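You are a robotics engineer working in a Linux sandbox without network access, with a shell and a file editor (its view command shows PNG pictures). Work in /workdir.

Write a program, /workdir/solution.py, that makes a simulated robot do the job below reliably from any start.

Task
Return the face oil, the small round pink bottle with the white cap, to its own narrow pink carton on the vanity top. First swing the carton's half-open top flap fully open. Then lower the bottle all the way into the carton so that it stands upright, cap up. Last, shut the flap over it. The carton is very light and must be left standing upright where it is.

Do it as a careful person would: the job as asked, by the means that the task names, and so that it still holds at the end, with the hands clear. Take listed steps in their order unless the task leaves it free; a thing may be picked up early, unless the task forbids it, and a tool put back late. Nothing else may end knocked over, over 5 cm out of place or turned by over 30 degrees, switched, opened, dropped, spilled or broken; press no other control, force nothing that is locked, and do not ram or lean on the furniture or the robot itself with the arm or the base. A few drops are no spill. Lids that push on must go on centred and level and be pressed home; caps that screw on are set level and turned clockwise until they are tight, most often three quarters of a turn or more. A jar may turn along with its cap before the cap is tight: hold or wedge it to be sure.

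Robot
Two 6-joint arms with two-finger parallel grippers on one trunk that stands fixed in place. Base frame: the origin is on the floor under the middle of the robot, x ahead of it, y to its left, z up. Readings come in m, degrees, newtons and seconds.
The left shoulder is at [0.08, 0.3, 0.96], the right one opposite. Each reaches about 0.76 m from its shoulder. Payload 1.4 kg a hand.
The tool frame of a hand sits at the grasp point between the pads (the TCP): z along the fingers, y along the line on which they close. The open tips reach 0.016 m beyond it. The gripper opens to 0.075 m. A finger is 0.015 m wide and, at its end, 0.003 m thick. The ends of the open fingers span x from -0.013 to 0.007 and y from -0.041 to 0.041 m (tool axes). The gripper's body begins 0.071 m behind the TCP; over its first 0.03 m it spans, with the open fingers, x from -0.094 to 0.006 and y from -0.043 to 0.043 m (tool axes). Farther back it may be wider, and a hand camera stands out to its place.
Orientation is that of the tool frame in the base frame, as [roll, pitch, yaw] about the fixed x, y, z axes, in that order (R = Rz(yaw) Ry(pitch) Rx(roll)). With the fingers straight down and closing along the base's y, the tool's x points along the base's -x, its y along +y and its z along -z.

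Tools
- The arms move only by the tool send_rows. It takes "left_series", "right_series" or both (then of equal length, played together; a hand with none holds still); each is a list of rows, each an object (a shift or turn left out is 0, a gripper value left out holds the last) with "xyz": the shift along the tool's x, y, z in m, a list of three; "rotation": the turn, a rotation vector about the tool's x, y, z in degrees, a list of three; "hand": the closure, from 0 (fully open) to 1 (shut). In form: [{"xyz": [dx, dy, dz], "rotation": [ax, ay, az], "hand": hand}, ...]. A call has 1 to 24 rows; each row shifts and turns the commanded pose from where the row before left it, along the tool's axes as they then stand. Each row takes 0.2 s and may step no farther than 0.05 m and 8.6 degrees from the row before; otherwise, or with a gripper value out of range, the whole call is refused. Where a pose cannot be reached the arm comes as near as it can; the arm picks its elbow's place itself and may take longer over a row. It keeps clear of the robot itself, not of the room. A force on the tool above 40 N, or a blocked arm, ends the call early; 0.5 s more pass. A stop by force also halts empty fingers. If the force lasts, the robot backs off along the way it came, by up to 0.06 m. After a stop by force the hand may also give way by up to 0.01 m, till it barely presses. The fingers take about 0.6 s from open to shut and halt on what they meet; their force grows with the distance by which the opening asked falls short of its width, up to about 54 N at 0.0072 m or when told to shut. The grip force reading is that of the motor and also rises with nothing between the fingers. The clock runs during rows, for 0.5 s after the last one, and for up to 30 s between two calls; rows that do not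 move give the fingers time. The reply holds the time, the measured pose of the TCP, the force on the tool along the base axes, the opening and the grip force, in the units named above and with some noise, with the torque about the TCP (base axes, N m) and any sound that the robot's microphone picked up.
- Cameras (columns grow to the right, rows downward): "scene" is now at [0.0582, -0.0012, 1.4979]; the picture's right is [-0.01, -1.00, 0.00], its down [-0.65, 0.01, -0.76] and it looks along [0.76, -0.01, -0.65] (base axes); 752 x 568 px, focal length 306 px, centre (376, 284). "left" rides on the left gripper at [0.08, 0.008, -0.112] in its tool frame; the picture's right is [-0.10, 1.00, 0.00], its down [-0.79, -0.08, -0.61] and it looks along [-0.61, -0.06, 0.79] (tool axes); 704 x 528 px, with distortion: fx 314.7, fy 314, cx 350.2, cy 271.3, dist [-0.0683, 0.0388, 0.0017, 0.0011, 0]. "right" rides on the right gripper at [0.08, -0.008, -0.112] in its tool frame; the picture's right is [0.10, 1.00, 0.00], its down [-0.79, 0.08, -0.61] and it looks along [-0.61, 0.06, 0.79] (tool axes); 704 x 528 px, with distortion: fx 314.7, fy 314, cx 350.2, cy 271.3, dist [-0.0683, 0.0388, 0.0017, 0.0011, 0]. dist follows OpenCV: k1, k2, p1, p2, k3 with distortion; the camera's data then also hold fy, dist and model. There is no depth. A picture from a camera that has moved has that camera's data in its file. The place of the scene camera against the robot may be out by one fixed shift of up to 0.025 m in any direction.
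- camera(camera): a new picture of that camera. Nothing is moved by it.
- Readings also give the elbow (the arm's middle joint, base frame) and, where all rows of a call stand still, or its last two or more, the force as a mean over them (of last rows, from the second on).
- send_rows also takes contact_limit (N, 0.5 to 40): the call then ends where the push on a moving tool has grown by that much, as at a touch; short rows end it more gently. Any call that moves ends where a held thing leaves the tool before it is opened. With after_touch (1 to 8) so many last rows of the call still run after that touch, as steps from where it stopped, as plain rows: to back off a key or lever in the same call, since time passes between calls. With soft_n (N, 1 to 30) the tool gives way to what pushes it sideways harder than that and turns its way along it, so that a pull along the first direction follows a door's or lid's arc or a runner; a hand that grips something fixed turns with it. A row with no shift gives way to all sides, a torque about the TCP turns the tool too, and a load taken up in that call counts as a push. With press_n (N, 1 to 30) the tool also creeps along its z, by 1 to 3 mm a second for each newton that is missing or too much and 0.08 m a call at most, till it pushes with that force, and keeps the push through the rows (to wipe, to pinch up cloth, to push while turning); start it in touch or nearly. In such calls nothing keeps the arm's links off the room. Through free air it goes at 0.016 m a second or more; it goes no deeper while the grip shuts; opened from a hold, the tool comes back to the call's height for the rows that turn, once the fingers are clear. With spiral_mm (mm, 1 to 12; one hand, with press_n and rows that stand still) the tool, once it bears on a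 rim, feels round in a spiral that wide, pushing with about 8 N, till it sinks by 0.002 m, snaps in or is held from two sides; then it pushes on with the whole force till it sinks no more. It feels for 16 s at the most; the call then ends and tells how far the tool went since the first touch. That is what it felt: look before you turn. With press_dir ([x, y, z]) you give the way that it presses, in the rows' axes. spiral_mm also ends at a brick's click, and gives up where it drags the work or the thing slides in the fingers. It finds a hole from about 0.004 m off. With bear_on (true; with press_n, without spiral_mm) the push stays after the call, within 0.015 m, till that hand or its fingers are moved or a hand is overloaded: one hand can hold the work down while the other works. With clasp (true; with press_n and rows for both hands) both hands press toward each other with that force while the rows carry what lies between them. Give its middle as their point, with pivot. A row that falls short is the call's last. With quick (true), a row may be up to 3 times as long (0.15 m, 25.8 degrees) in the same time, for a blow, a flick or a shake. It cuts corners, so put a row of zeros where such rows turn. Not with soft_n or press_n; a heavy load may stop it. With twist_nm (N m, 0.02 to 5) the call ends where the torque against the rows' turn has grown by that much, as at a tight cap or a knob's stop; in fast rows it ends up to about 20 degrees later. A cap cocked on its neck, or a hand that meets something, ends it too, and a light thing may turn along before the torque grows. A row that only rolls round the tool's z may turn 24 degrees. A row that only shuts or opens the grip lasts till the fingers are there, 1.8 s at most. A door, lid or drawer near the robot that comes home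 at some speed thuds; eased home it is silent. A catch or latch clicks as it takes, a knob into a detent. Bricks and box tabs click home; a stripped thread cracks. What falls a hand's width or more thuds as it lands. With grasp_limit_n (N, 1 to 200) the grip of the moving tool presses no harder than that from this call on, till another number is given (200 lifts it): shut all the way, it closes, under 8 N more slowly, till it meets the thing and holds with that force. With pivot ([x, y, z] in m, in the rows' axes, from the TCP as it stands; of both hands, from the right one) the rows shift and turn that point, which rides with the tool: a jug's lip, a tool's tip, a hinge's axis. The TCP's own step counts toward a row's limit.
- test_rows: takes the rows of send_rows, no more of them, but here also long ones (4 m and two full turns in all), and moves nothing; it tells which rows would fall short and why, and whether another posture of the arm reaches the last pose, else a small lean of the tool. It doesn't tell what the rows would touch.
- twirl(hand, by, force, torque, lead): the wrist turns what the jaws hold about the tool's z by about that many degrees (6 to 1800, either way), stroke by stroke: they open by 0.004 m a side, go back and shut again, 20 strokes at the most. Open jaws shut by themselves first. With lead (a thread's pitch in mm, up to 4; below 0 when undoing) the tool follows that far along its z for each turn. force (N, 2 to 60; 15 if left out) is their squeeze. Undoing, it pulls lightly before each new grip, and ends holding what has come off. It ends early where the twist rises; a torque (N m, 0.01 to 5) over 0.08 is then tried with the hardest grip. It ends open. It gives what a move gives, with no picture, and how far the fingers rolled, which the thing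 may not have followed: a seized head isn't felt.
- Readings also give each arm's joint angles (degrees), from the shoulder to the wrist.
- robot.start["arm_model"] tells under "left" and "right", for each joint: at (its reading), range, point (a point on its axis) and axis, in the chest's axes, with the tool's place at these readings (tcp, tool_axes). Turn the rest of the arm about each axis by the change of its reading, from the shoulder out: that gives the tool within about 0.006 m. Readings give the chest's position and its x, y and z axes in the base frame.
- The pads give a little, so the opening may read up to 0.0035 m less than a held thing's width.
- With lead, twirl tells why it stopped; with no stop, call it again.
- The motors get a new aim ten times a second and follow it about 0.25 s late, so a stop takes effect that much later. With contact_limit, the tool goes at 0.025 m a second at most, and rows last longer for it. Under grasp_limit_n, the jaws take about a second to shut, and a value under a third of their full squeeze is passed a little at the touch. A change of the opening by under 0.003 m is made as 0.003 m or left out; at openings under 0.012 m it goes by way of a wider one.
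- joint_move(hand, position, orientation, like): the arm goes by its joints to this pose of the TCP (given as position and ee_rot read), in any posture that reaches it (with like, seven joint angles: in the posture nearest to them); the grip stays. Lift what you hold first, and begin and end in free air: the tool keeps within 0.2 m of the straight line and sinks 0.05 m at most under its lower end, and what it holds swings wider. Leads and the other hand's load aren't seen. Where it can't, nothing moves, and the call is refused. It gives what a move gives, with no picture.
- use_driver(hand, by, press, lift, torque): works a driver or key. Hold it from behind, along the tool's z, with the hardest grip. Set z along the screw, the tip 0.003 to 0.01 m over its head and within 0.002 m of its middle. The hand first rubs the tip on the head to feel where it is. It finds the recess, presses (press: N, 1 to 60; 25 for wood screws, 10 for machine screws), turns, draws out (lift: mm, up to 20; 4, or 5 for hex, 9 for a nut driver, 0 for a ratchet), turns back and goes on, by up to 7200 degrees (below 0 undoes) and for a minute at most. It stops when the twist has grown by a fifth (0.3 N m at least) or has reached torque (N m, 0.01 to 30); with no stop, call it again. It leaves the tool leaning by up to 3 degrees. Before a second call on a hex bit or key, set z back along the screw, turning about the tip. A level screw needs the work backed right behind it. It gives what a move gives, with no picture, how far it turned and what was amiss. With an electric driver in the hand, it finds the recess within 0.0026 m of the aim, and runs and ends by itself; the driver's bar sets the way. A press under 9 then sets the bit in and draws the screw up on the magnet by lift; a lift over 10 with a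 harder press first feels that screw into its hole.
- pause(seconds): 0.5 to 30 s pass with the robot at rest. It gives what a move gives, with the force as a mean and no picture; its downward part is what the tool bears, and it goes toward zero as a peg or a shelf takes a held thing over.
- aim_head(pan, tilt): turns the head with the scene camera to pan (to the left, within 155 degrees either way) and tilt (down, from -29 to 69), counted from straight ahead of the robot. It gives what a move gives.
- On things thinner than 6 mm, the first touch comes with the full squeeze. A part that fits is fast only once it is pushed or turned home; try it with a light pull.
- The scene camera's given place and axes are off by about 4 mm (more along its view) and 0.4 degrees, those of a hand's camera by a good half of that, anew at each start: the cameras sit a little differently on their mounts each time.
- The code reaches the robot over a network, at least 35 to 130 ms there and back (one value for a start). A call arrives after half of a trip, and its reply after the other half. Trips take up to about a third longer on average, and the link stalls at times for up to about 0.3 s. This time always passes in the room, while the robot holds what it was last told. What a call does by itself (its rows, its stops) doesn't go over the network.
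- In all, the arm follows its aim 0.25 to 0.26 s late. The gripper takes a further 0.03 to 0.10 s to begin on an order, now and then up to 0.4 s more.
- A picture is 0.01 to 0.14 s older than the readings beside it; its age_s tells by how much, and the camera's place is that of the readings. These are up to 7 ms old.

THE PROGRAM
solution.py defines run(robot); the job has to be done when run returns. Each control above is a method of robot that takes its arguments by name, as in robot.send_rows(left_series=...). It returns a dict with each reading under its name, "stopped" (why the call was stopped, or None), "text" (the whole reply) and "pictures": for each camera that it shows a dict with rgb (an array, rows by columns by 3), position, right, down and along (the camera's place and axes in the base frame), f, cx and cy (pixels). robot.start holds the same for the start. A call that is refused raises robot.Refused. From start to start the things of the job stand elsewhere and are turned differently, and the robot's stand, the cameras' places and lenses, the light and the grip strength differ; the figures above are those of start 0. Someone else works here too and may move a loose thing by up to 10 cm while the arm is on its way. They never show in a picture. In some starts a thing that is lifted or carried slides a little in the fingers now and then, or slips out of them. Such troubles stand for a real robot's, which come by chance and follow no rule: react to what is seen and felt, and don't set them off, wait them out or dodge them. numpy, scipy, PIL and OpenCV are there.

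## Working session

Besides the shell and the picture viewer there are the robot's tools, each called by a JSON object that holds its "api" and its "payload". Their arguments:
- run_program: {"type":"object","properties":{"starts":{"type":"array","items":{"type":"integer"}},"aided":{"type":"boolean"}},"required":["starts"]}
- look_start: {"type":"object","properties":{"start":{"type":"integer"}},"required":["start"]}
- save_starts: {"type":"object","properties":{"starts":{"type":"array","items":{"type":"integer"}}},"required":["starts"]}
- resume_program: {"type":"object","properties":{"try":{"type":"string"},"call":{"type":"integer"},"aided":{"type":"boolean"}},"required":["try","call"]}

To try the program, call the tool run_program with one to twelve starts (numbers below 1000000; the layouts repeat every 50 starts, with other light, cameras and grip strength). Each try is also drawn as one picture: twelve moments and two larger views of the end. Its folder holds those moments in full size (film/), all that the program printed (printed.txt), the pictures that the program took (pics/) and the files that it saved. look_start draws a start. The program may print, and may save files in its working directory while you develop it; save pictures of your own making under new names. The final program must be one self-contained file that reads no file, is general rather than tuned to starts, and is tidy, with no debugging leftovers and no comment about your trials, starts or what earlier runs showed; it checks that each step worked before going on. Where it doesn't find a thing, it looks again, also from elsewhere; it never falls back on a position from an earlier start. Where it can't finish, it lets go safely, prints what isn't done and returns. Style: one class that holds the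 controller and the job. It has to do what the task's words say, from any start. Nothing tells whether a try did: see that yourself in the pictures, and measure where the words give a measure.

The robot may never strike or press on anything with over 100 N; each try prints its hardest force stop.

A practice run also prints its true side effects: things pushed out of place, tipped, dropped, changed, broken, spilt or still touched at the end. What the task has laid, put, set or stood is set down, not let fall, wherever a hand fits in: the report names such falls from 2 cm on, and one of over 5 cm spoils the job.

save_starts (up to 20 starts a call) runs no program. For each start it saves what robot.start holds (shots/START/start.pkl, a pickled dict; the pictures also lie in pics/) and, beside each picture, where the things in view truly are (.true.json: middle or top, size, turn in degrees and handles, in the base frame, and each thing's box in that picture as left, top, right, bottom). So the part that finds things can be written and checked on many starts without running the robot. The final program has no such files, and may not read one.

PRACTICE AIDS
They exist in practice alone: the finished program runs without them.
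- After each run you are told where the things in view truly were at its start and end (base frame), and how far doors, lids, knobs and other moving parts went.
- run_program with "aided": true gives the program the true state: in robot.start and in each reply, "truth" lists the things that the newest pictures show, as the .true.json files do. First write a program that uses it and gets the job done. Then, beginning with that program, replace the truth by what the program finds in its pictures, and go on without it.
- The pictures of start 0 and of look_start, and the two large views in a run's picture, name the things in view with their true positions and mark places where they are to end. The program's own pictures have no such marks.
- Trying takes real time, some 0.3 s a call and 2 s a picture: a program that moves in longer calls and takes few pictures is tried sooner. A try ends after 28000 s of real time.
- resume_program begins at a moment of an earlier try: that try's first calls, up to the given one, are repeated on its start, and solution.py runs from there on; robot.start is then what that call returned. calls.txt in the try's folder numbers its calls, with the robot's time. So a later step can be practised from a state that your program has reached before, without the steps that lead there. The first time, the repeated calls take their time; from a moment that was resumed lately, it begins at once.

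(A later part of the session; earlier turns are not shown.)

```bash
cd /workdir/dev; cat p5_plan.py; cat off.py; cat lib.py; cat t7.py
```

```text
    # ------------------------------------------------------------ planning

    def scene(self, *names):
        """The vanity and the named things or arms as (solid, pose, margin)."""
        lens = self.lens_pose(self.roll.pic, self.x)
        way = lens[:3, :3] @ rays(self.roll.pic, self.roll.pixel)
        spot = lens[:3, 3] + way * (ROLL_TOP - lens[2, 3]) / way[2]
        scene = [(VANITY, frame(None, [*spot[:2], TOP]), 0.004)]
        for name in names:
            if name in SIDE:
                scene += [(*body, 0.003) for body in arm_bodies(name, self.hand_pose(name), self.reading[name + "_opening"])]
            elif name == "carton":
                scene += [(CARTON, self.pose(name), 0.003), (LID, self.pose("flap"), 0.003)]
            elif name in self.base:
                scene.append((BOTTLE, self.pose(name), 0.005))
        return scene

    def joint_room(self, hand, T):
        """How far the joints stay from their limits, as a length."""
        q = joint_angles(hand, T) - self.x[OFFSET[hand]]
        return 0.04 * np.minimum(q - LOW, HIGH - q).min()

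    def room(self, hand, T, opening, scene):
        spare = self.joint_room(hand, T)
        return spare if spare < 0 else min(spare, room_between(arm_bodies(hand, T, opening), scene))

    def bearings(self, hand, place, width, step):
        """Headings of the fingers around the one in which the arm points at the place."""
        own = np.arctan2(place[1] - 0.3 * SIDE[hand], place[0] - 0.06)
        return [own + off * DEG for off in sorted(range(-width, width + 1, step), key=abs)]

    def way_in(self, hand, T, opening, scene, slopes):
        """The roomiest of the straight ways that lead to T from behind and above, as a vector back from T."""
        back = -unit(T[:3, 2] * [1, 1, 0])
        ways = [np.cos(slope * DEG) * back + np.sin(slope * DEG) * UP for slope in slopes]
        rooms = [min(self.room(hand, shifted(T, far * way), opening, scene) + 0.004 - 0.1 * far
                     for far in (0.01, 0.022, 0.04)) for way in ways]
        return ways[np.argmax(rooms)], max(rooms)

    def swings(self, hand, carton, angles):
        """Ways for the shut fingertips to push the flap through these angles, or as many as they can."""
        sign, scene, found = np.sign(angles[-1] - angles[0]), self.scene("bottle"), []
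        for azimuth, pitch, roll in product(self.bearings(hand, carton[:3, 3], 72, 12), (58, 71, 84, 97), (0, -40, 40, -80, 80)):
            R = pointing(azimuth, pitch * DEG, roll * DEG)
            if self.joint_room(hand, frame(R, carry(carton, [0, 0, RIM + 0.015]) - R @ TIP)) < 0:
                continue
            axes = carton[:3, :3].T @ R
            across = float(np.clip(-0.014 * unit(axes[:2, 2])[1], -0.011, 0.011))
            for anchor in ((-0.027, across), (-0.034, across)):
                swing = SimpleNamespace(hand=hand, axes=axes, anchor=anchor, poses=[], costs=[])
                least = np.ones(3)
                for angle in angles:
                    F = flap_frame(angle)
                    T, point, stray = first_touch(LID_POINTS, F[:3, :3].T @ axes, anchor, sign)
                    T = F @ shifted(T, -sign * 0.004 * UP)
                    if stray > 0.008 or point[0] > -0.018 or gap(gripper(0), T, LID, F) < 0:
                        break
                    least = np.minimum(least, [2 * (0.008 - stray), 2 * (gap(gripper(0), T, CARTON, np.eye(4)) - 0.002),
                                               self.room(hand, carton @ T, 0, scene)])
                    if least.min() < 0:
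                        break
                    swing.poses.append(carton @ T)
                    swing.costs.append(penalty(*least) + abs(roll) / 300)
                if len(swing.poses) > 1:
                    found.append(swing)
        return found

    def holds(self, hand, carton, angles):
        """Ways to hold the carton by its walls, each with how many of the flap's angles it leaves free."""
        scene, found = self.scene("bottle"), []
        for face, pitch, inside in product(range(4), (56, 62, 68, 74, 80), (0.016, 0.026)):
            half, width = (HALF_LONG, 2 * HALF_WIDE) if face % 2 == 0 else (HALF_WIDE, 2 * HALF_LONG)
            axes = pointing(face * np.pi / 2, pitch * DEG)
            T = frame(axes, (inside - half) * heading(face * np.pi / 2) - axes @ TIP)
            T[2, 3] += max(0.014 - carry(T, gripper(OPEN).points)[:, 2].min(), 0.03)
            if self.joint_room(hand, carton @ T) < 0:
                continue
            hold = SimpleNamespace(hand=hand, at=T, width=width, costs=[], bodies=arm_bodies(hand, carton @ T, width))
            things = [(CARTON, carton, 0.003), (LID, carton @ flap_frame(angles[0]), 0.003)]
            least = self.room(hand, carton @ T, OPEN, scene + things)
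            if least < 0:
                continue
            hold.way, on_way = self.way_in(hand, carton @ T, OPEN, scene + things, (15, 40, 70))
            free = 1.0
            for angle in angles:
                free = min(free, 2 * (gap(gripper(width), T, LID, flap_frame(angle)) - 0.002))
                if min(free, on_way) < 0:
                    break
                hold.costs.append(penalty(least, on_way, free) + 0.2 * (inside < 0.02))
            if len(hold.costs) > 1:
                found.append(hold)
        return found

    def presses(self, hand, carton, angles):
        """Ways to hold the carton down with shut fingertips on its rim, far from the hinge."""
        scene, found = self.scene("bottle"), []
        for azimuth, pitch, roll in product(self.bearings(hand, carton[:3, 3], 72, 12), (62, 74, 86), (0, -40, 40)):
            axes = carton[:3, :3].T @ pointing(azimuth, pitch * DEG, roll * DEG)
            across = float(np.clip(-0.025 * unit(axes[:2, 2])[1], -0.011, 0.011))
            for along in (-0.014, -0.006):
                T, point, stray = first_touch(RIM_POINTS, axes, (along, across), -1)
                if stray > 0.006 or point[0] > 0 or self.joint_room(hand, carton @ T) < 0:
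                    continue
                hold = SimpleNamespace(hand=hand, at=T, width=0, costs=[], bodies=arm_bodies(hand, carton @ T, 0))
                raised = shifted(T, 0.005 * UP)
                least = self.room(hand, carton @ T, 0, scene)
                if least < 0:
                    continue
                things = [(CARTON, carton, 0), (LID, carton @ flap_frame(angles[0]), 0)]
                hold.way, on_way = self.way_in(hand, carton @ raised, 0, scene + things, (10, 30, 55))
                free = 1.0
                for angle in angles:
                    free = min(free, 2 * (gap(gripper(0), raised, LID, flap_frame(angle)) - 0.002))
                    if min(free, on_way) < 0:
                        break
                    hold.costs.append(penalty(least, 2 * on_way, free, 2 * (0.006 - stray)) + abs(roll) / 200)
                if len(hold.costs) > 1:
                    found.append(hold)
        return found

    def plan_opening(self, carton):
        """The hold and the swing, one for each hand, that take the flap farthest with the most room."""
        angles = np.linspace(self.x[FLAP], FLAP_STOP, max(2, int((FLAP_STOP - self.x[FLAP]) / (17 * DEG)) + 1))
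        pairs = []
        for hand in SIDE:
            holds = self.holds(OTHER[hand], carton, angles) + self.presses(OTHER[hand], carton, angles)
            for hold, swing in product(holds, self.swings(hand, carton, angles) if holds else []):
                count = min(len(hold.costs), len(swing.costs))
                pairs.append((hold.costs[count - 1] + swing.costs[count - 1] - 10 * count, hold, swing))
        best = None
        for hope, hold, swing in sorted(pairs, key=lambda pair: pair[0])[:2500]:
            if best and hope >= best.cost:
                break
            others, least, count = [(*body, 0.004) for body in hold.bodies], 1.0, 0
            for T in swing.poses[:len(hold.costs)]:
                room = room_between([(gripper(0), T)], others)
                if room < 0:
                    break
                least, count = min(least, room), count + 1
            cost = hold.costs[count - 1] + swing.costs[count - 1] + 2 * penalty(least) - 10 * count
            if count < 2 or best and cost >= best.cost:
                continue
            scene = self.scene("bottle") + others + [(CARTON, carton, 0), (LID, carton @ flap_frame(angles[0]), 0)]
            way, on_way = self.way_in(swing.hand, swing.poses[0], 0, scene, (0, 20, 45))
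            cost += penalty(2 * on_way)
            if cost < (best.cost if best else np.inf):
                best = SimpleNamespace(cost=cost, hold=hold, swing=swing, way=way, reach=angles[count - 1], count=count, least=least)
        return best

import os; os.environ['OMP_NUM_THREADS']='1'; os.environ['OPENBLAS_NUM_THREADS']='1'
from lib import *
import pickle,json,time
class R: pass
def layout(i):
    r=R(); r.start=pickle.load(open(f'/workdir/shots/{i}/start.pkl','rb')); s=FaceOilJob(r)
    d={x['name']:x for x in json.load(open(f'/workdir/shots/{i}/pics/000_scene.true.json'))['things']}
    pic=prepare(r.start['pictures']['scene']); pic.camera='scene'
    c=d.get('paper towel roll',{'centre':[.635,-.15]})['centre']
    s.roll=SimpleNamespace(pic=pic,pixel=project(pic,carry(inverse(pic.pose),[c[0],c[1],ROLL_TOP])))
    s.put('carton',frame(turn((d['oil box']['yaw']+90)*DEG*UP),[*d['oil box']['top'][:2],TOP]),[1e-3]*6)
    s.put('bottle',frame(None,[*d['face oil bottle']['centre'][:2],TOP]),[1e-3]*6)
    for h,sg in SIDE.items(): s.arms[h].angles=joint_angles(h,frame(pointing(-10*sg*DEG,30*DEG),[0.28,0.27*sg,1.08]))
    return s
def ang(R): 
    return '(%4.0f %2.0f %3.0f)'%(np.arctan2(R[1,2],R[0,2])/DEG,np.arccos(-R[2,2])/DEG,np.arctan2(R[2,1],-R[2,0])/DEG)
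exec(''.join(open('/workdir/dev/'+f).read() for f in ('p1_geo.py','p2_vis.py','p3_solid.py','p4_core.py','p5_plan.py')))
np.set_printoptions(linewidth=200,suppress=True)
from off import *
import sys
from multiprocessing import Pool
def one(i):
    s=layout(i); t=time.time(); C=s.pose('carton')
    o='%2d %s h%4.0f '%(i,C[:2,3].round(2),np.arctan2(C[1,0],C[0,0])/DEG)
    for k in range(3):
        p=s.plan_opening(C)
        if p is None: o+='NONE'; break
        o+='| %3.0f c%.1f %s %s%s push%s '%(p.reach/DEG,p.cost+10*p.count,'grip ' if p.hold.width else 'press',p.hold.hand[0],ang(p.hold.at),ang(p.swing.axes))
        if p.reach>159*DEG: break
        s.x[FLAP]=p.reach-3*DEG
    return o+' %.0fs'%(time.time()-t)
with Pool(2) as P:
    for o in P.imap(one,range(50)): print(o)
```

```bash
cd /workdir/dev; cat e6.py; cat mk.py
```

```text
import pickle
np.set_printoptions(linewidth=200,suppress=True)
TIP=np.array([0.0015,0,0.0162])
class Dev(FaceOilJob):
    def truth(s):
        r=s.robot.camera(camera='scene'); d={t['name']:t for t in r['truth']}
        return d.get('face oil box flap',{}).get('now'),d.get('oil box',{}).get('top'),d.get('oil box',{}).get('yaw'),d.get('face oil box',{}).get('tilt')
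    def look(s,h,names=('carton','flap','bottle'),lead='carton'):
        pic=s.picture(h); f=s.fit(pic,names,lead,s.spread); s.x,s.spread=f.x,f.spread
        C=s.pose('carton'); print('look',h,{str(k):round(float(v),2) for k,v in f.support.items()},'surprise %.1f'%f.surprise,C[:3,3].round(4),'%.1f %.1f'%(np.arctan2(C[1,0],C[0,0])/DEG,s.x[FLAP]/DEG))
    def shake(s,name,sizes,height=0):
        A=np.eye(6); A[0,4],A[1,3]=-height,height; e=POSE[name]; s.spread[np.ix_(e,e)]+=A@np.diag(np.square(sizes))@A.T
    def ready(s):
        for h,sg in SIDE.items(): s.go(h,frame(pointing(-10*sg*DEG,30*DEG),[0.28,0.27*sg,1.08]))
        s.take(s.robot.aim_head(pan=0,tilt=50)); pic=s.picture('scene')
        for n in('carton','bottle'): f=s.search(pic,n); print(n,f.support,s.pose(n)[:3,3].round(4))
def touch(C,R,phi,r,y,sign,extra=0):
    F=C@flap_frame(phi); G=frame(R,carry(F,[-r,y,-sign*0.03])-R@TIP); n=F[:3,2]*sign
    plate=solid([block((-FLAP_LONG,0),(-HALF_WIDE,HALF_WIDE),(-.0005,.0005))],.004)
    for i in range(12): G=shifted(G,n*gap(fingers(0),G,plate,F)*0.9)
    return shifted(G,n*extra)
def run(robot):
    s=Dev(robot); s.ready()
    for h,az in(('left',-60),('right',15)):
        for back,up,t,da in((.13,.18,40,10*SIDE[h]),(.10,.15,50,0)):
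            s.go(h,frame(pointing((az+da)*DEG,t*DEG),s.pose('carton')[:3,3]-heading((az+da)*DEG)*back+UP*up)); s.look(h)
    h='right'; az=lambda: np.arctan2(s.pose('carton')[1,0],s.pose('carton')[0,0])
    for back,up in((.07,.10),(.045,.07)):
        s.go(h,frame(pointing(az(),66*DEG),carry(s.pose('carton'),[-back,0,up])),.01); s.look(h)
    H=frame(pointing(az(),66*DEG),carry(s.pose('carton'),[-.016,0,.06])); s.go(h,H,.005); s.look(h); H=frame(pointing(az(),66*DEG),carry(s.pose('carton'),[-.016,0,.06])); s.go(h,H,.005); print(s.miss(h,H))
    s.squeeze(h,0.048); s.squeeze(h,0,grasp_limit_n=3); print(s.reading['right_opening'],s.reading['right_gripper_force'],s.truth()); s.look(h); s.look('left')
    h='left'; s.squeeze(h,0); C=s.pose('carton'); R=pointing(az()-88*DEG,70*DEG)
    G=touch(C,R,45*DEG,.028,.012,1,-.004)
    s.go(h,shifted(G,.03*C[:3,1]),.01); s.look(h); C=s.pose('carton'); G=touch(C,R,45*DEG,.028,.012,1,-.004); s.go(h,G,.004); print(s.truth(),s.reading['right_position'])
    path=[touch(C,R,a*DEG,.03,.012,1,.003*(a/160)) for a in range(48,165,4)]
    s.follow(h,path[:20]); s.follow(h,path[20:]); print(s.truth(),s.reading['right_position'])
    s.go(h,shifted(s.hand_pose(h),UP*.04),.01); s.go(h,shifted(s.hand_pose(h),.05*C[:3,1]+UP*.03),.01,grip=0)
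    s.squeeze('right',.075); s.go('right',shifted(s.hand_pose('right'),-.06*C[:3,0]+.03*UP)); s.x[FLAP]=160*DEG; s.shake('carton',upright(.003,.05))
    s.go('right',frame(pointing(35*DEG,60*DEG),carry(C,[0,0,.17])-heading(35*DEG)*.10)); s.look('right')
    th=60*DEG; ab=-20*DEG; R=pointing(ab,th); pad=np.array([.0056,0,.005])
    for back,up in((.08,.06),(.04,.02),(.01,.02)):
        s.go(h,frame(R,carry(s.pose('bottle'),[0,0,BOTTLE_H+up])-heading(ab)*back)); s.look(h,lead='bottle')
    G=lambda: frame(R,carry(s.pose('bottle'),[0,0,BOTTLE_H-.009])-R@pad)
    s.go(h,G(),.005); s.look(h,lead='bottle'); s.go(h,G(),.005); print('miss',s.miss(h,G()),bot(s))
    s.squeeze(h,0.034); s.squeeze(h,0,grasp_limit_n=20); print(s.reading['left_opening'],s.reading['left_gripper_force'],bot(s))
    rel=inverse(s.hand_pose(h))@s.pose('bottle'); s.holder=h; s.put('bottle',rel,[1e-4]*6); s.shake('bottle',[.002]*3+[.04,.04,.001],.1)
    s.go(h,shifted(s.hand_pose(h),UP*.05),.01); s.look(h,lead='bottle'); print(bot(s),s.pose('bottle')[:3,2:].T)
    def over(z):
        B=s.pose('bottle'); Hd=s.hand_pose(h); Rn=turn(np.cross(B[:3,2],UP))@Hd[:3,:3]; Rn=turn(UP*wrap(-33*DEG-np.arctan2(Rn[1,2],Rn[0,2])))@Rn
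        return frame(Rn,carry(s.pose('carton'),[0,0,z])-Rn@(inverse(Hd)@B)[:3,3])
    s.go(h,shifted(s.hand_pose(h),UP*.08)); s.go(h,over(RIM+.02),.015)
    for z in(RIM+.012,RIM+.006,RIM-.01,RIM-.04,.03,.015,.008):
        s.look('right'); s.look(h,lead='bottle'); print('rel',(inverse(s.pose('carton'))@s.pose('bottle'))[:3,2:].T.round(4),bot(s),s.truth())
        s.go(h,over(z),.005)
    s.look('right'); print('rel',(inverse(s.pose('carton'))@s.pose('bottle'))[:3,2:].T.round(4),bot(s),s.truth())
    s.squeeze(h,.029); s.picture('right'); print(bot(s),s.truth()); s.holder=None; del s.base['bottle']
    s.go(h,shifted(s.hand_pose(h),UP*.04),.005); s.look('right'); print(bot(s),s.truth())
    s.squeeze(h,0); C=s.pose('carton'); R=pointing(az()-80*DEG,70*DEG)
    G=touch(C,R,160*DEG,.034,.012,-1,-.005); s.go(h,shifted(G,.04*C[:3,1]+.05*UP)); s.go(h,shifted(G,.03*C[:3,1])); s.look(h); C=s.pose('carton'); s.go(h,touch(C,R,160*DEG,.034,.012,-1,-.005),.005)
    for a0 in range(160,0,-20):
        path=[touch(C,R,a*DEG,.034,.012,-1) for a in range(a0-4,a0-21,-4)]
        s.follow(h,path); print(a0-20,(s.miss(h,path[-1])*1e3).round(1),s.truth(),s.reading['left_ft_force']); s.picture('right')
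    for k in range(3):
        s.go(h,shifted(path[-1],-UP*.002*(k+1)),.002); print(s.truth(),s.reading['left_ft_force'],s.reading['text'][-150:])
    s.go(h,shifted(s.hand_pose(h),UP*.04),.005); robot.pause(seconds=5); print(s.truth(),bot(s)); s.picture('right')
def bot(s):
    r=s.robot.camera(camera='scene'); d={t['name']:t for t in r['truth']}; b=d.get('face oil bottle',{}); return b.get('centre'),b.get('tilt')
import sys,cv2,numpy as np
# mk.py run cols scale names...
run,cols,sc=sys.argv[1],int(sys.argv[2]),float(sys.argv[3]); t=[]
for n in sys.argv[4:]:
    im=cv2.imread(f'/workdir/runs/{run}/pics/{n}.png')
    if 'scene' not in n: im=im[::-1,::-1]
    im=cv2.resize(np.ascontiguousarray(im),(int(704*sc),int(528*sc)),interpolation=cv2.INTER_AREA); cv2.putText(im,n,(4,14),0,.45,(0,255,255),1); t.append(im)
while len(t)%cols: t.append(np.zeros_like(t[0]))
cv2.imwrite('/workdir/m.png',np.vstack([np.hstack(t[i:i+cols]) for i in range(0,len(t),cols)]))
```

View /workdir/start0/pics/000_scene.png

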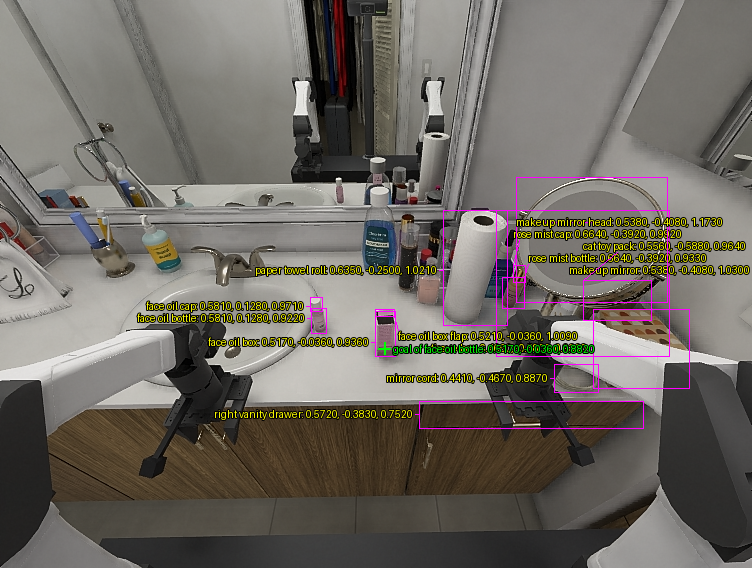

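```bash
cd /workdir/dev; cat e7.py e8.py e9.py; ls ../runs; cat ../shots/0/pics/000_scene.true.json | head -c 3500
```

```text
import pickle
def run(robot):
    s=FaceOilJob(robot); L=[]
    for h,sg in SIDE.items(): s.go(h,frame(pointing(-10*sg*DEG,30*DEG),[0.28,0.27*sg,1.08]))
    rng=np.random.default_rng(1)
    def cmd(h,qs,tag):
        arm=s.arms[h]; rows=[]; pose=arm.aim
        for q in qs:
            T=tool_pose(h,q); st=inverse(pose)@T; pose=T
            rows.append({"xyz": st[:3,3].tolist(),"rotation":(turn_vector(st[:3,:3])/DEG).tolist()})
        s.take(robot.send_rows(**{h+'_series':rows})); arm.aim=pose
        L.append((h,tag,s.reading['time'],np.array(qs),arm.angles.copy(),s.reading[h+'_joint angles'],s.reading[h+'_ft_force'],s.reading['stopped']))
    def wait(h,t):
        s.take(robot.pause(seconds=t)); arm=s.arms[h]
        L.append((h,'wait',s.reading['time'],joint_angles(h,arm.aim)[None],arm.angles.copy(),s.reading[h+'_joint angles'],s.reading[h+'_ft_force'],None))
    h='left'
    s.go(h,frame(pointing(-30*DEG,62*DEG),[0.52,0.05,1.11])); q=joint_angles(h,s.arms[h].aim)
    wait(h,1); wait(h,3)
    for d in (1,-1):
        for i in range(14):
            q=q+d*0.15*DEG; cmd(h,[q],'stair')
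        for t in(.5,1,4): wait(h,t)
    for k in range(45):
        while 1:
            T=frame(pointing(rng.uniform(-55,-10)*DEG,rng.uniform(50,75)*DEG),[rng.uniform(.42,.56),rng.uniform(.0,.2),rng.uniform(1.07,1.13)])
            g=joint_angles(h,T)
            if g[2]>28*DEG and (g>LOW+.1).all() and (g<HIGH-.1).all(): break
        if k%3: g=q+rng.choice([-1,1],6)*rng.uniform(1.5,2.5,6)*DEG
        n=int(np.abs(g-q).max()/(3*DEG))+1
        if k%3==2: n=6
        qs=list(np.linspace(q,g,n+1)[1:]); q=g
        cmd(h,qs,'move%d'%(k%3)); wait(h,.5)
    pickle.dump(L,open('log.pkl','wb'))
import pickle
def run(robot):
    s=FaceOilJob(robot); L=[]
    for h,sg in SIDE.items():
        s.go(h,frame(pointing(-10*sg*DEG,30*DEG),[0.28,0.27*sg,1.08]))
        r=robot.joint_move(hand=h,position=s.reading[h+'_position'],orientation=s.reading[h+'_ee_rot'],like=s.reading[h+'_joint angles']); s.arms[h].aim=s.read_pose(h); s.take(r); print(r['text'][:300])
    rng=np.random.default_rng(1)
    LAG=np.array([[-.2,-.6,-.55,-.3,-.35,-.3],[.2,.55,.2,.5,.35,.3]])*DEG
    def cmd(h,qs,tag,goal):
        arm=s.arms[h]; rows=[]; pose=arm.aim; before=arm.angles.copy(); a0=joint_angles(h,pose)
        for q in qs:
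            T=tool_pose(h,q); st=inverse(pose)@T; pose=T
            rows.append({"xyz": st[:3,3].tolist(),"rotation":(turn_vector(st[:3,:3])/DEG).tolist()})
        s.take(robot.send_rows(**{h+'_series':rows})); arm.aim=pose
        L.append((h,tag,before,a0,np.array(qs),goal,arm.angles.copy(),s.reading['stopped']))
    for h,sg in SIDE.items():
      for T0 in(frame(pointing(-30*sg*DEG,62*DEG),[0.50,0.08*sg,1.11]),frame(pointing(-60*sg*DEG,68*DEG),[0.50,0.1*sg,1.08])):
        s.go(h,T0)
        for k in range(40):
            style=k%4; arm=s.arms[h]; at=arm.angles.copy(); aim=joint_angles(h,arm.aim)
            d=rng.normal(size=3); d*=rng.choice([.003,.007,.015])/np.linalg.norm(d); P=tool_pose(h,at)[:3,3]
            if (P+d-T0[:3,3])@d>0 and np.linalg.norm(P-T0[:3,3])>.01: d=-d
            g=joint_angles(h,frame(T0[:3,:3],P+d)); mv=np.abs(g-at)>.06*DEG; lag=LAG[(g>at)*1,np.arange(6)]
            pre=np.where(mv,at+lag,aim); end=np.where(mv,g+lag,aim); n=np.linalg.norm(d)
            if style==0: qs=[pre]+list(np.linspace(pre,end,int(n/.004)+2)[1:])
            if style==1: qs=list(np.linspace(aim,pre,5)[1:])+list(np.linspace(pre,end,int(n/.002)+2)[1:])
            if style==2: qs=list(np.linspace(aim,end,int(n/.004)+4)[1:])
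            if style==3: qs=list(np.linspace(aim,end,int(n/.0015)+10)[1:])
            cmd(h,qs,style,g)
      s.go(h,frame(pointing(-10*sg*DEG,30*DEG),[0.28,0.27*sg,1.08]))
    pickle.dump(L,open('log.pkl','wb'))
np.set_printoptions(linewidth=200,suppress=True)
def run(robot):
    s=FaceOilJob(robot); h='left'
    s.go(h,frame(pointing(-20*DEG,50*DEG),[0.42,0.2,1.12]))
    def test(name,rows,n):
        A=s.read_pose(h)
        for i in range(n): s.take(robot.send_rows(left_series=rows))
        D=inverse(A)@s.read_pose(h); print(name,(D[:3,3]*1e3).round(1),(turn_vector(D[:3,:3])/DEG).round(2))
    test('prime',[{'xyz':[0,.01,0],'rotation':[0,0,3]}],1)
    test('y .04mm x240 = 9.6',[{'xyz':[0,.00004,0]}]*24,10)
    test('y .4mm x24 = 9.6',[{'xyz':[0,.0004,0]}]*24,1)
    test('y .4mm x24 calls = 9.6',[{'xyz':[0,.0004,0]}],24)
    test('rz .04 x120 = 4.8',[{'rotation':[0,0,.04]}]*24,5)
    test('rz .14 x48 = 6.7',[{'rotation':[0,0,.14]}]*24,2)
    test('rz .14 x24 calls = 3.4',[{'rotation':[0,0,.14]}],24)
    test('rz .014 x240 = 3.4',[{'rotation':[0,0,.014]}]*24,10)
    print(robot.test_rows(left_series=[{'xyz':[0,.01,0]}])['text'])
    print(s.reading['text'])
002_start1
005_start0
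006_start0
007_start0
007_start1
007_start19
007_start5
008_start0
009_start0
010_start0
011_start0
011_start107
011_start53
012_start0
012_start50
013_start0
{"time_s": 0.0, "things": [{"name": "face oil box flap", "centre": [0.521, -0.036, 1.009], "handles": [[0.508, -0.037, 1.022]], "moves": "turns", "axis": [-0.08, 1.0, 0.0], "pivot": [0.539, -0.034, 0.991], "now": 45.0, "shut_open": [0.0, 160.0], "box": [375, 309, 394, 316]}, {"name": "face oil bottle", "centre": [0.581, 0.128, 0.922], "size": [0.03, 0.03, 0.085], "yaw": 168.0, "tilt": 0, "foot_top_z": [0.88, 0.965], "box": [311, 308, 326, 333]}, {"name": "oil box", "top": [0.517, -0.036, 0.882], "size": [0.036, 0.042], "yaw": -85.0}, {"name": "mirror cord", "centre": [0.441, -0.467, 0.887], "corners": [[0.578, -0.497, 0.888], [0.422, -0.412, 0.883], [0.395, -0.471, 0.893], [0.578, -0.497, 0.888]], "top_z": 0.896, "box": [554, 364, 598, 392]}, {"name": "mirror light knob", "centre": [0.509, -0.365, 0.918], "handles": [[0.508, -0.364, 0.919]], "moves": "turns", "axis": [0.39, -0.58, -0.71], "pivot": [0.513, -0.37, 0.911], "now": 0.0, "shut_open": [0.0, 90.0]}, {"name": "makeup mirror", "centre": [0.538, -0.408, 1.03], "size": [0.272, 0.124, 0.3], "yaw": -146.0, "tilt": 0, "foot_top_z": [0.88, 1.18], "box": [496, 210, 669, 356]}, {"name": "right vanity drawer", "centre": [0.572, -0.383, 0.752], "handles": [[0.37, -0.383, 0.776]], "moves": "slides", "axis": [-1.0, 0.0, 0.0], "now": 0.0, "shut_open": [0.0, 0.36], "box": [419, 401, 643, 428]}, {"name": "tissue box", "centre": [0.466, -0.58, 0.936], "size": [0.114, 0.128, 0.112], "yaw": -90.0, "tilt": 0, "foot_top_z": [0.88, 0.992], "box": [593, 309, 689, 388]}, {"name": "face oil cap", "centre": [0.581, 0.128, 0.971], "size": [0.024, 0.024, 0.027], "yaw": 168.0, "tilt":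 0, "foot_top_z": [0.958, 0.985], "box": [310, 297, 322, 311]}, {"name": "face oil box", "centre": [0.517, -0.036, 0.936], "size": [0.038, 0.044, 0.111], "yaw": -85.0, "tilt": 0, "foot_top_z": [0.88, 0.991], "box": [375, 311, 395, 356]}, {"name": "mirror plug", "centre": [0.592, -0.501, 0.888], "size": [0.024, 0.016, 0.028], "yaw": -108.0, "tilt": 90, "foot_top_z": [0.88, 0.896]}, {"name": "paper towel roll", "centre": [0.635, -0.25, 1.021], "size": [0.096, 0.094, 0.283], "yaw": 110.0, "tilt": 0, "foot_top_z": [0.88, 1.163], "box": [443, 210, 507, 325]}, {"name": "rose mist bottle", "centre": [0.664, -0.392, 0.933], "size": [0.036, 0.036, 0.106], "yaw": -125.0, "tilt": 0, "foot_top_z": [0.88, 0.986], "box": [502, 277, 524, 308]}, {"name": "cat toy pack", "centre": [0.556, -0.588, 0.964], "size": [0.094, 0.027, 0.168], "yaw": -98.0, "tilt": 0, "foot_top_z": [0.88, 1.048], "box": [583, 280, 651, 320]}, {"name": "rose mist cap", "centre": [0.664, -0.392, 0.992], "size": [0.024, 0.024, 0.038], "yaw": -125.0, "tilt": 0, "foot_top_z": [0.973, 1.011], "box": [513, 265, 525, 282]}, {"name": "makeup mirror head", "centre": [0.538, -0.408, 1.173], "handles": [[0.5, -0.351, 1.082]], "moves": "turns", "axis": [0.83, 0.56, 0.0], "pivot": [0.538, -0.408, 1.173], "now": 37.0, "shut_open": [-20.0, 200.0], "box": [516, 177, 667, 302]}]}
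```

```bash
cd /workdir/dev; time python3 t7.py
```

```text
 0 [ 0.52 -0.04] h   5 | 160 c1.6 grip  l( -90 68   0) push(  49 84  40)  4s
 1 [ 0.54 -0.07] h 180 | 160 c2.8 press r(-106 86   0) push( 107 84 -40)  2s
 2 [0.53 0.04] h  34 | 160 c1.5 grip  r(   0 74   0) push( -99 84  40)  5s
 3 [ 0.51 -0.02] h-137 | 102 c1.9 grip  r( 180 68   0) push(  66 58 -40) | 160 c0.7 press l(  78 86   0) push(-167 58   0)  5s
 4 [ 0.52 -0.04] h-174 | 160 c2.1 grip  l(  90 68   0) push(-121 84  40)  2s
 5 [ 0.58 -0.01] h -68 | 160 c1.9 grip  l(   0 74   0) push( 109 84 -40)  4s
 6 [ 0.57 -0.08] h  49 | 160 c1.4 grip  r(   0 74   0) push(-110 84  40)  4s
 7 [ 0.48 -0.02] h -85 | 160 c1.4 grip  l(   0 74   0) push( 107 84 -40)  4s
 8 [ 0.6  -0.01] h-124 | 160 c4.7 press l(  46 74 -40) push( 116 97 -40)  3s
 9 [0.63 0.15] h  85 | 160 c3.3 press r( -11 86   0) push( -99 97  40)  2s
10 [0.62 0.11] h-119 | 102 c1.9 grip  r( 180 68   0) push(  64 71 -40) | 160 c1.1 press l(  76 86 -40) push( 155 71 -40)  4s
11 [0.61 0.06] h  35 | 160 c1.5 grip  r(   0 74   0) push(-107 84  40)  4s
12 [ 0.49 -0.04] h 175 | 102 c2.4 grip  r( 180 68   0) push(  98 71 -80) | 160 c0.6 press l( 110 86   0) push(-121 58 -40)  4s
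13 [0.58 0.02] h 139 | 102 c2.6 grip  l( 180 68   0) push( -60 71  40) | 160 c0.8 press r(-108 86   0) push( 156 71 -40)  5s
14 [0.52 0.09] h  14 | 160 c2.1 grip  r(   0 68   0) push( -74 71 -80)  4s
15 [ 0.64 -0.03] h  23 | 160 c1.6 grip  r(   0 74   0) push(-101 84  40)  2s
16 [0.59 0.14] h  24 | 160 c2.6 grip  r(   0 74   0) push( -65 71 -80)  4s
17 [ 0.48 -0.12] h-165 | 102 c2.1 grip  r( 180 68   0) push(  84 71 -80) | 160 c0.7 press l(  72 74   0) push(-136 58 -40)  4s
18 [0.6  0.18] h  20 | 160 c2.2 press r(  22 86   0) push( -68 71 -80)  3s
19 [0.54 0.06] h 140 NONE 3s
20 [ 0.64 -0.03] h  83 | 160 c3.8 press r( -22 86   0) push(-101 84  40)  3s
21 [ 0.58 -0.  ] h -56 | 160 c1.6 grip  l(   0 74   0) push(  97 84 -40)  4s
22 [ 0.56 -0.05] h 152 | 102 c2.0 grip  l( 180 68   0) push( -89 84  80) | 160 c0.7 press r(-101 86   0) push( 161 71 -40)  5s
23 [0.51 0.06] h-127 | 102 c1.8 grip  r( 180 68   0) push(  63 58 -40) | 160 c0.8 press l(  63 86   0) push( 178 58   0)  5s
24 [0.6 0.1] h -65 | 160 c2.3 press l(  -3 86   0) push( 102 84 -40)  4s
25 [ 0.53 -0.1 ] h 172 | 102 c3.4 grip  r( 180 74   0) push( 112 71 -80) | 160 c1.0 press l( 124 62 -40) push(-137 58 -40)  3s
26 [0.53 0.08] h-112 | 160 c4.1 press l(  39 74 -40) push( 115 97 -40)  3s
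27 [ 0.62 -0.11] h 134 |  64 c5.3 grip  l( 180 62   0) push(-115 97  40) |  81 c4.1 grip  l( 180 62   0) push( -91 97   0) NONE 3s
28 [ 0.6  -0.01] h 156 NONE 1s
29 [ 0.62 -0.02] h -83 | 160 c1.8 grip  l(   0 80   0) push(  98 84 -40)  3s
30 [ 0.51 -0.11] h 144 | 160 c2.9 press l( 125 86 -40) push( -97 84  40)  2s
31 [ 0.53 -0.12] h  40 | 160 c1.5 grip  r(   0 74   0) push(-106 84  40)  4s
32 [ 0.49 -0.04] h-175 | 160 c2.8 press r(-117 86  40) push(  89 71 -80)  2s
33 [0.62 0.04] h 144 | 102 c2.9 grip  l( 180 68   0) push( -76 71  40) | 160 c0.9 press r( -76 74   0) push( 179 58   0)  4s
34 [ 0.5  -0.04] h-105 | 160 c3.5 press l(  19 86   0) push(  99 84 -40)  4s
35 [ 0.54 -0.01] h -90 | 160 c2.8 press l(  -3 74   0) push(  97 84 -40)  4s
36 [ 0.58 -0.08] h -32 | 160 c2.3 press l( -16 86   0) push(  67 84 -80)  4s
37 [0.6  0.02] h -54 | 160 c2.3 press l( -10 86   0) push(  85 97 -40)  3s
38 [0.5  0.05] h-162 | 160 c2.7 press r(-123 86  40) push(  96 71 -80)  2s
39 [0.53 0.08] h -46 | 160 c2.4 press l( -27 86   0) push(  97 84 -40)  5s
40 [ 0.59 -0.11] h 119 NONE 2s
41 [0.51 0.02] h -32 | 160 c1.7 grip  l(   0 74   0) push(  92 84 -40)  5s
42 [ 0.5  -0.04] h  35 | 160 c1.9 grip  r(   0 68   0) push( -73 71 -80)  4s
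43 [ 0.61 -0.02] h -57 | 160 c2.2 press l(  -9 86   0) push(  84 84 -80)  3s
44 [ 0.57 -0.08] h 180 | 160 c3.9 press l( 108 74 -40) push(-120 84  40)  1s
45 [ 0.56 -0.01] h 138 | 102 c2.2 grip  l( 180 68   0) push( -84 97  40) | 160 c0.8 press r( -72 86   0) push(-170 58   0)  5s
46 [ 0.64 -0.1 ] h  94 NONE 3s
47 [0.58 0.09] h 147 | 102 c4.7 press r( -98 86  40) push( 131 97 -40) | 160 c0.8 press r( -98 74   0) push( 143 58  40)  4s
48 [0.59 0.15] h -53 | 160 c2.6 press l( -11 86   0) push(  69 84 -80)  4s
49 [ 0.51 -0.03] h -23 | 160 c1.7 grip  r(  90 68   0) push( -50 84 -40)  5s
real	1m30.903s
user	2m56.771s
sys	0m1.002s
```

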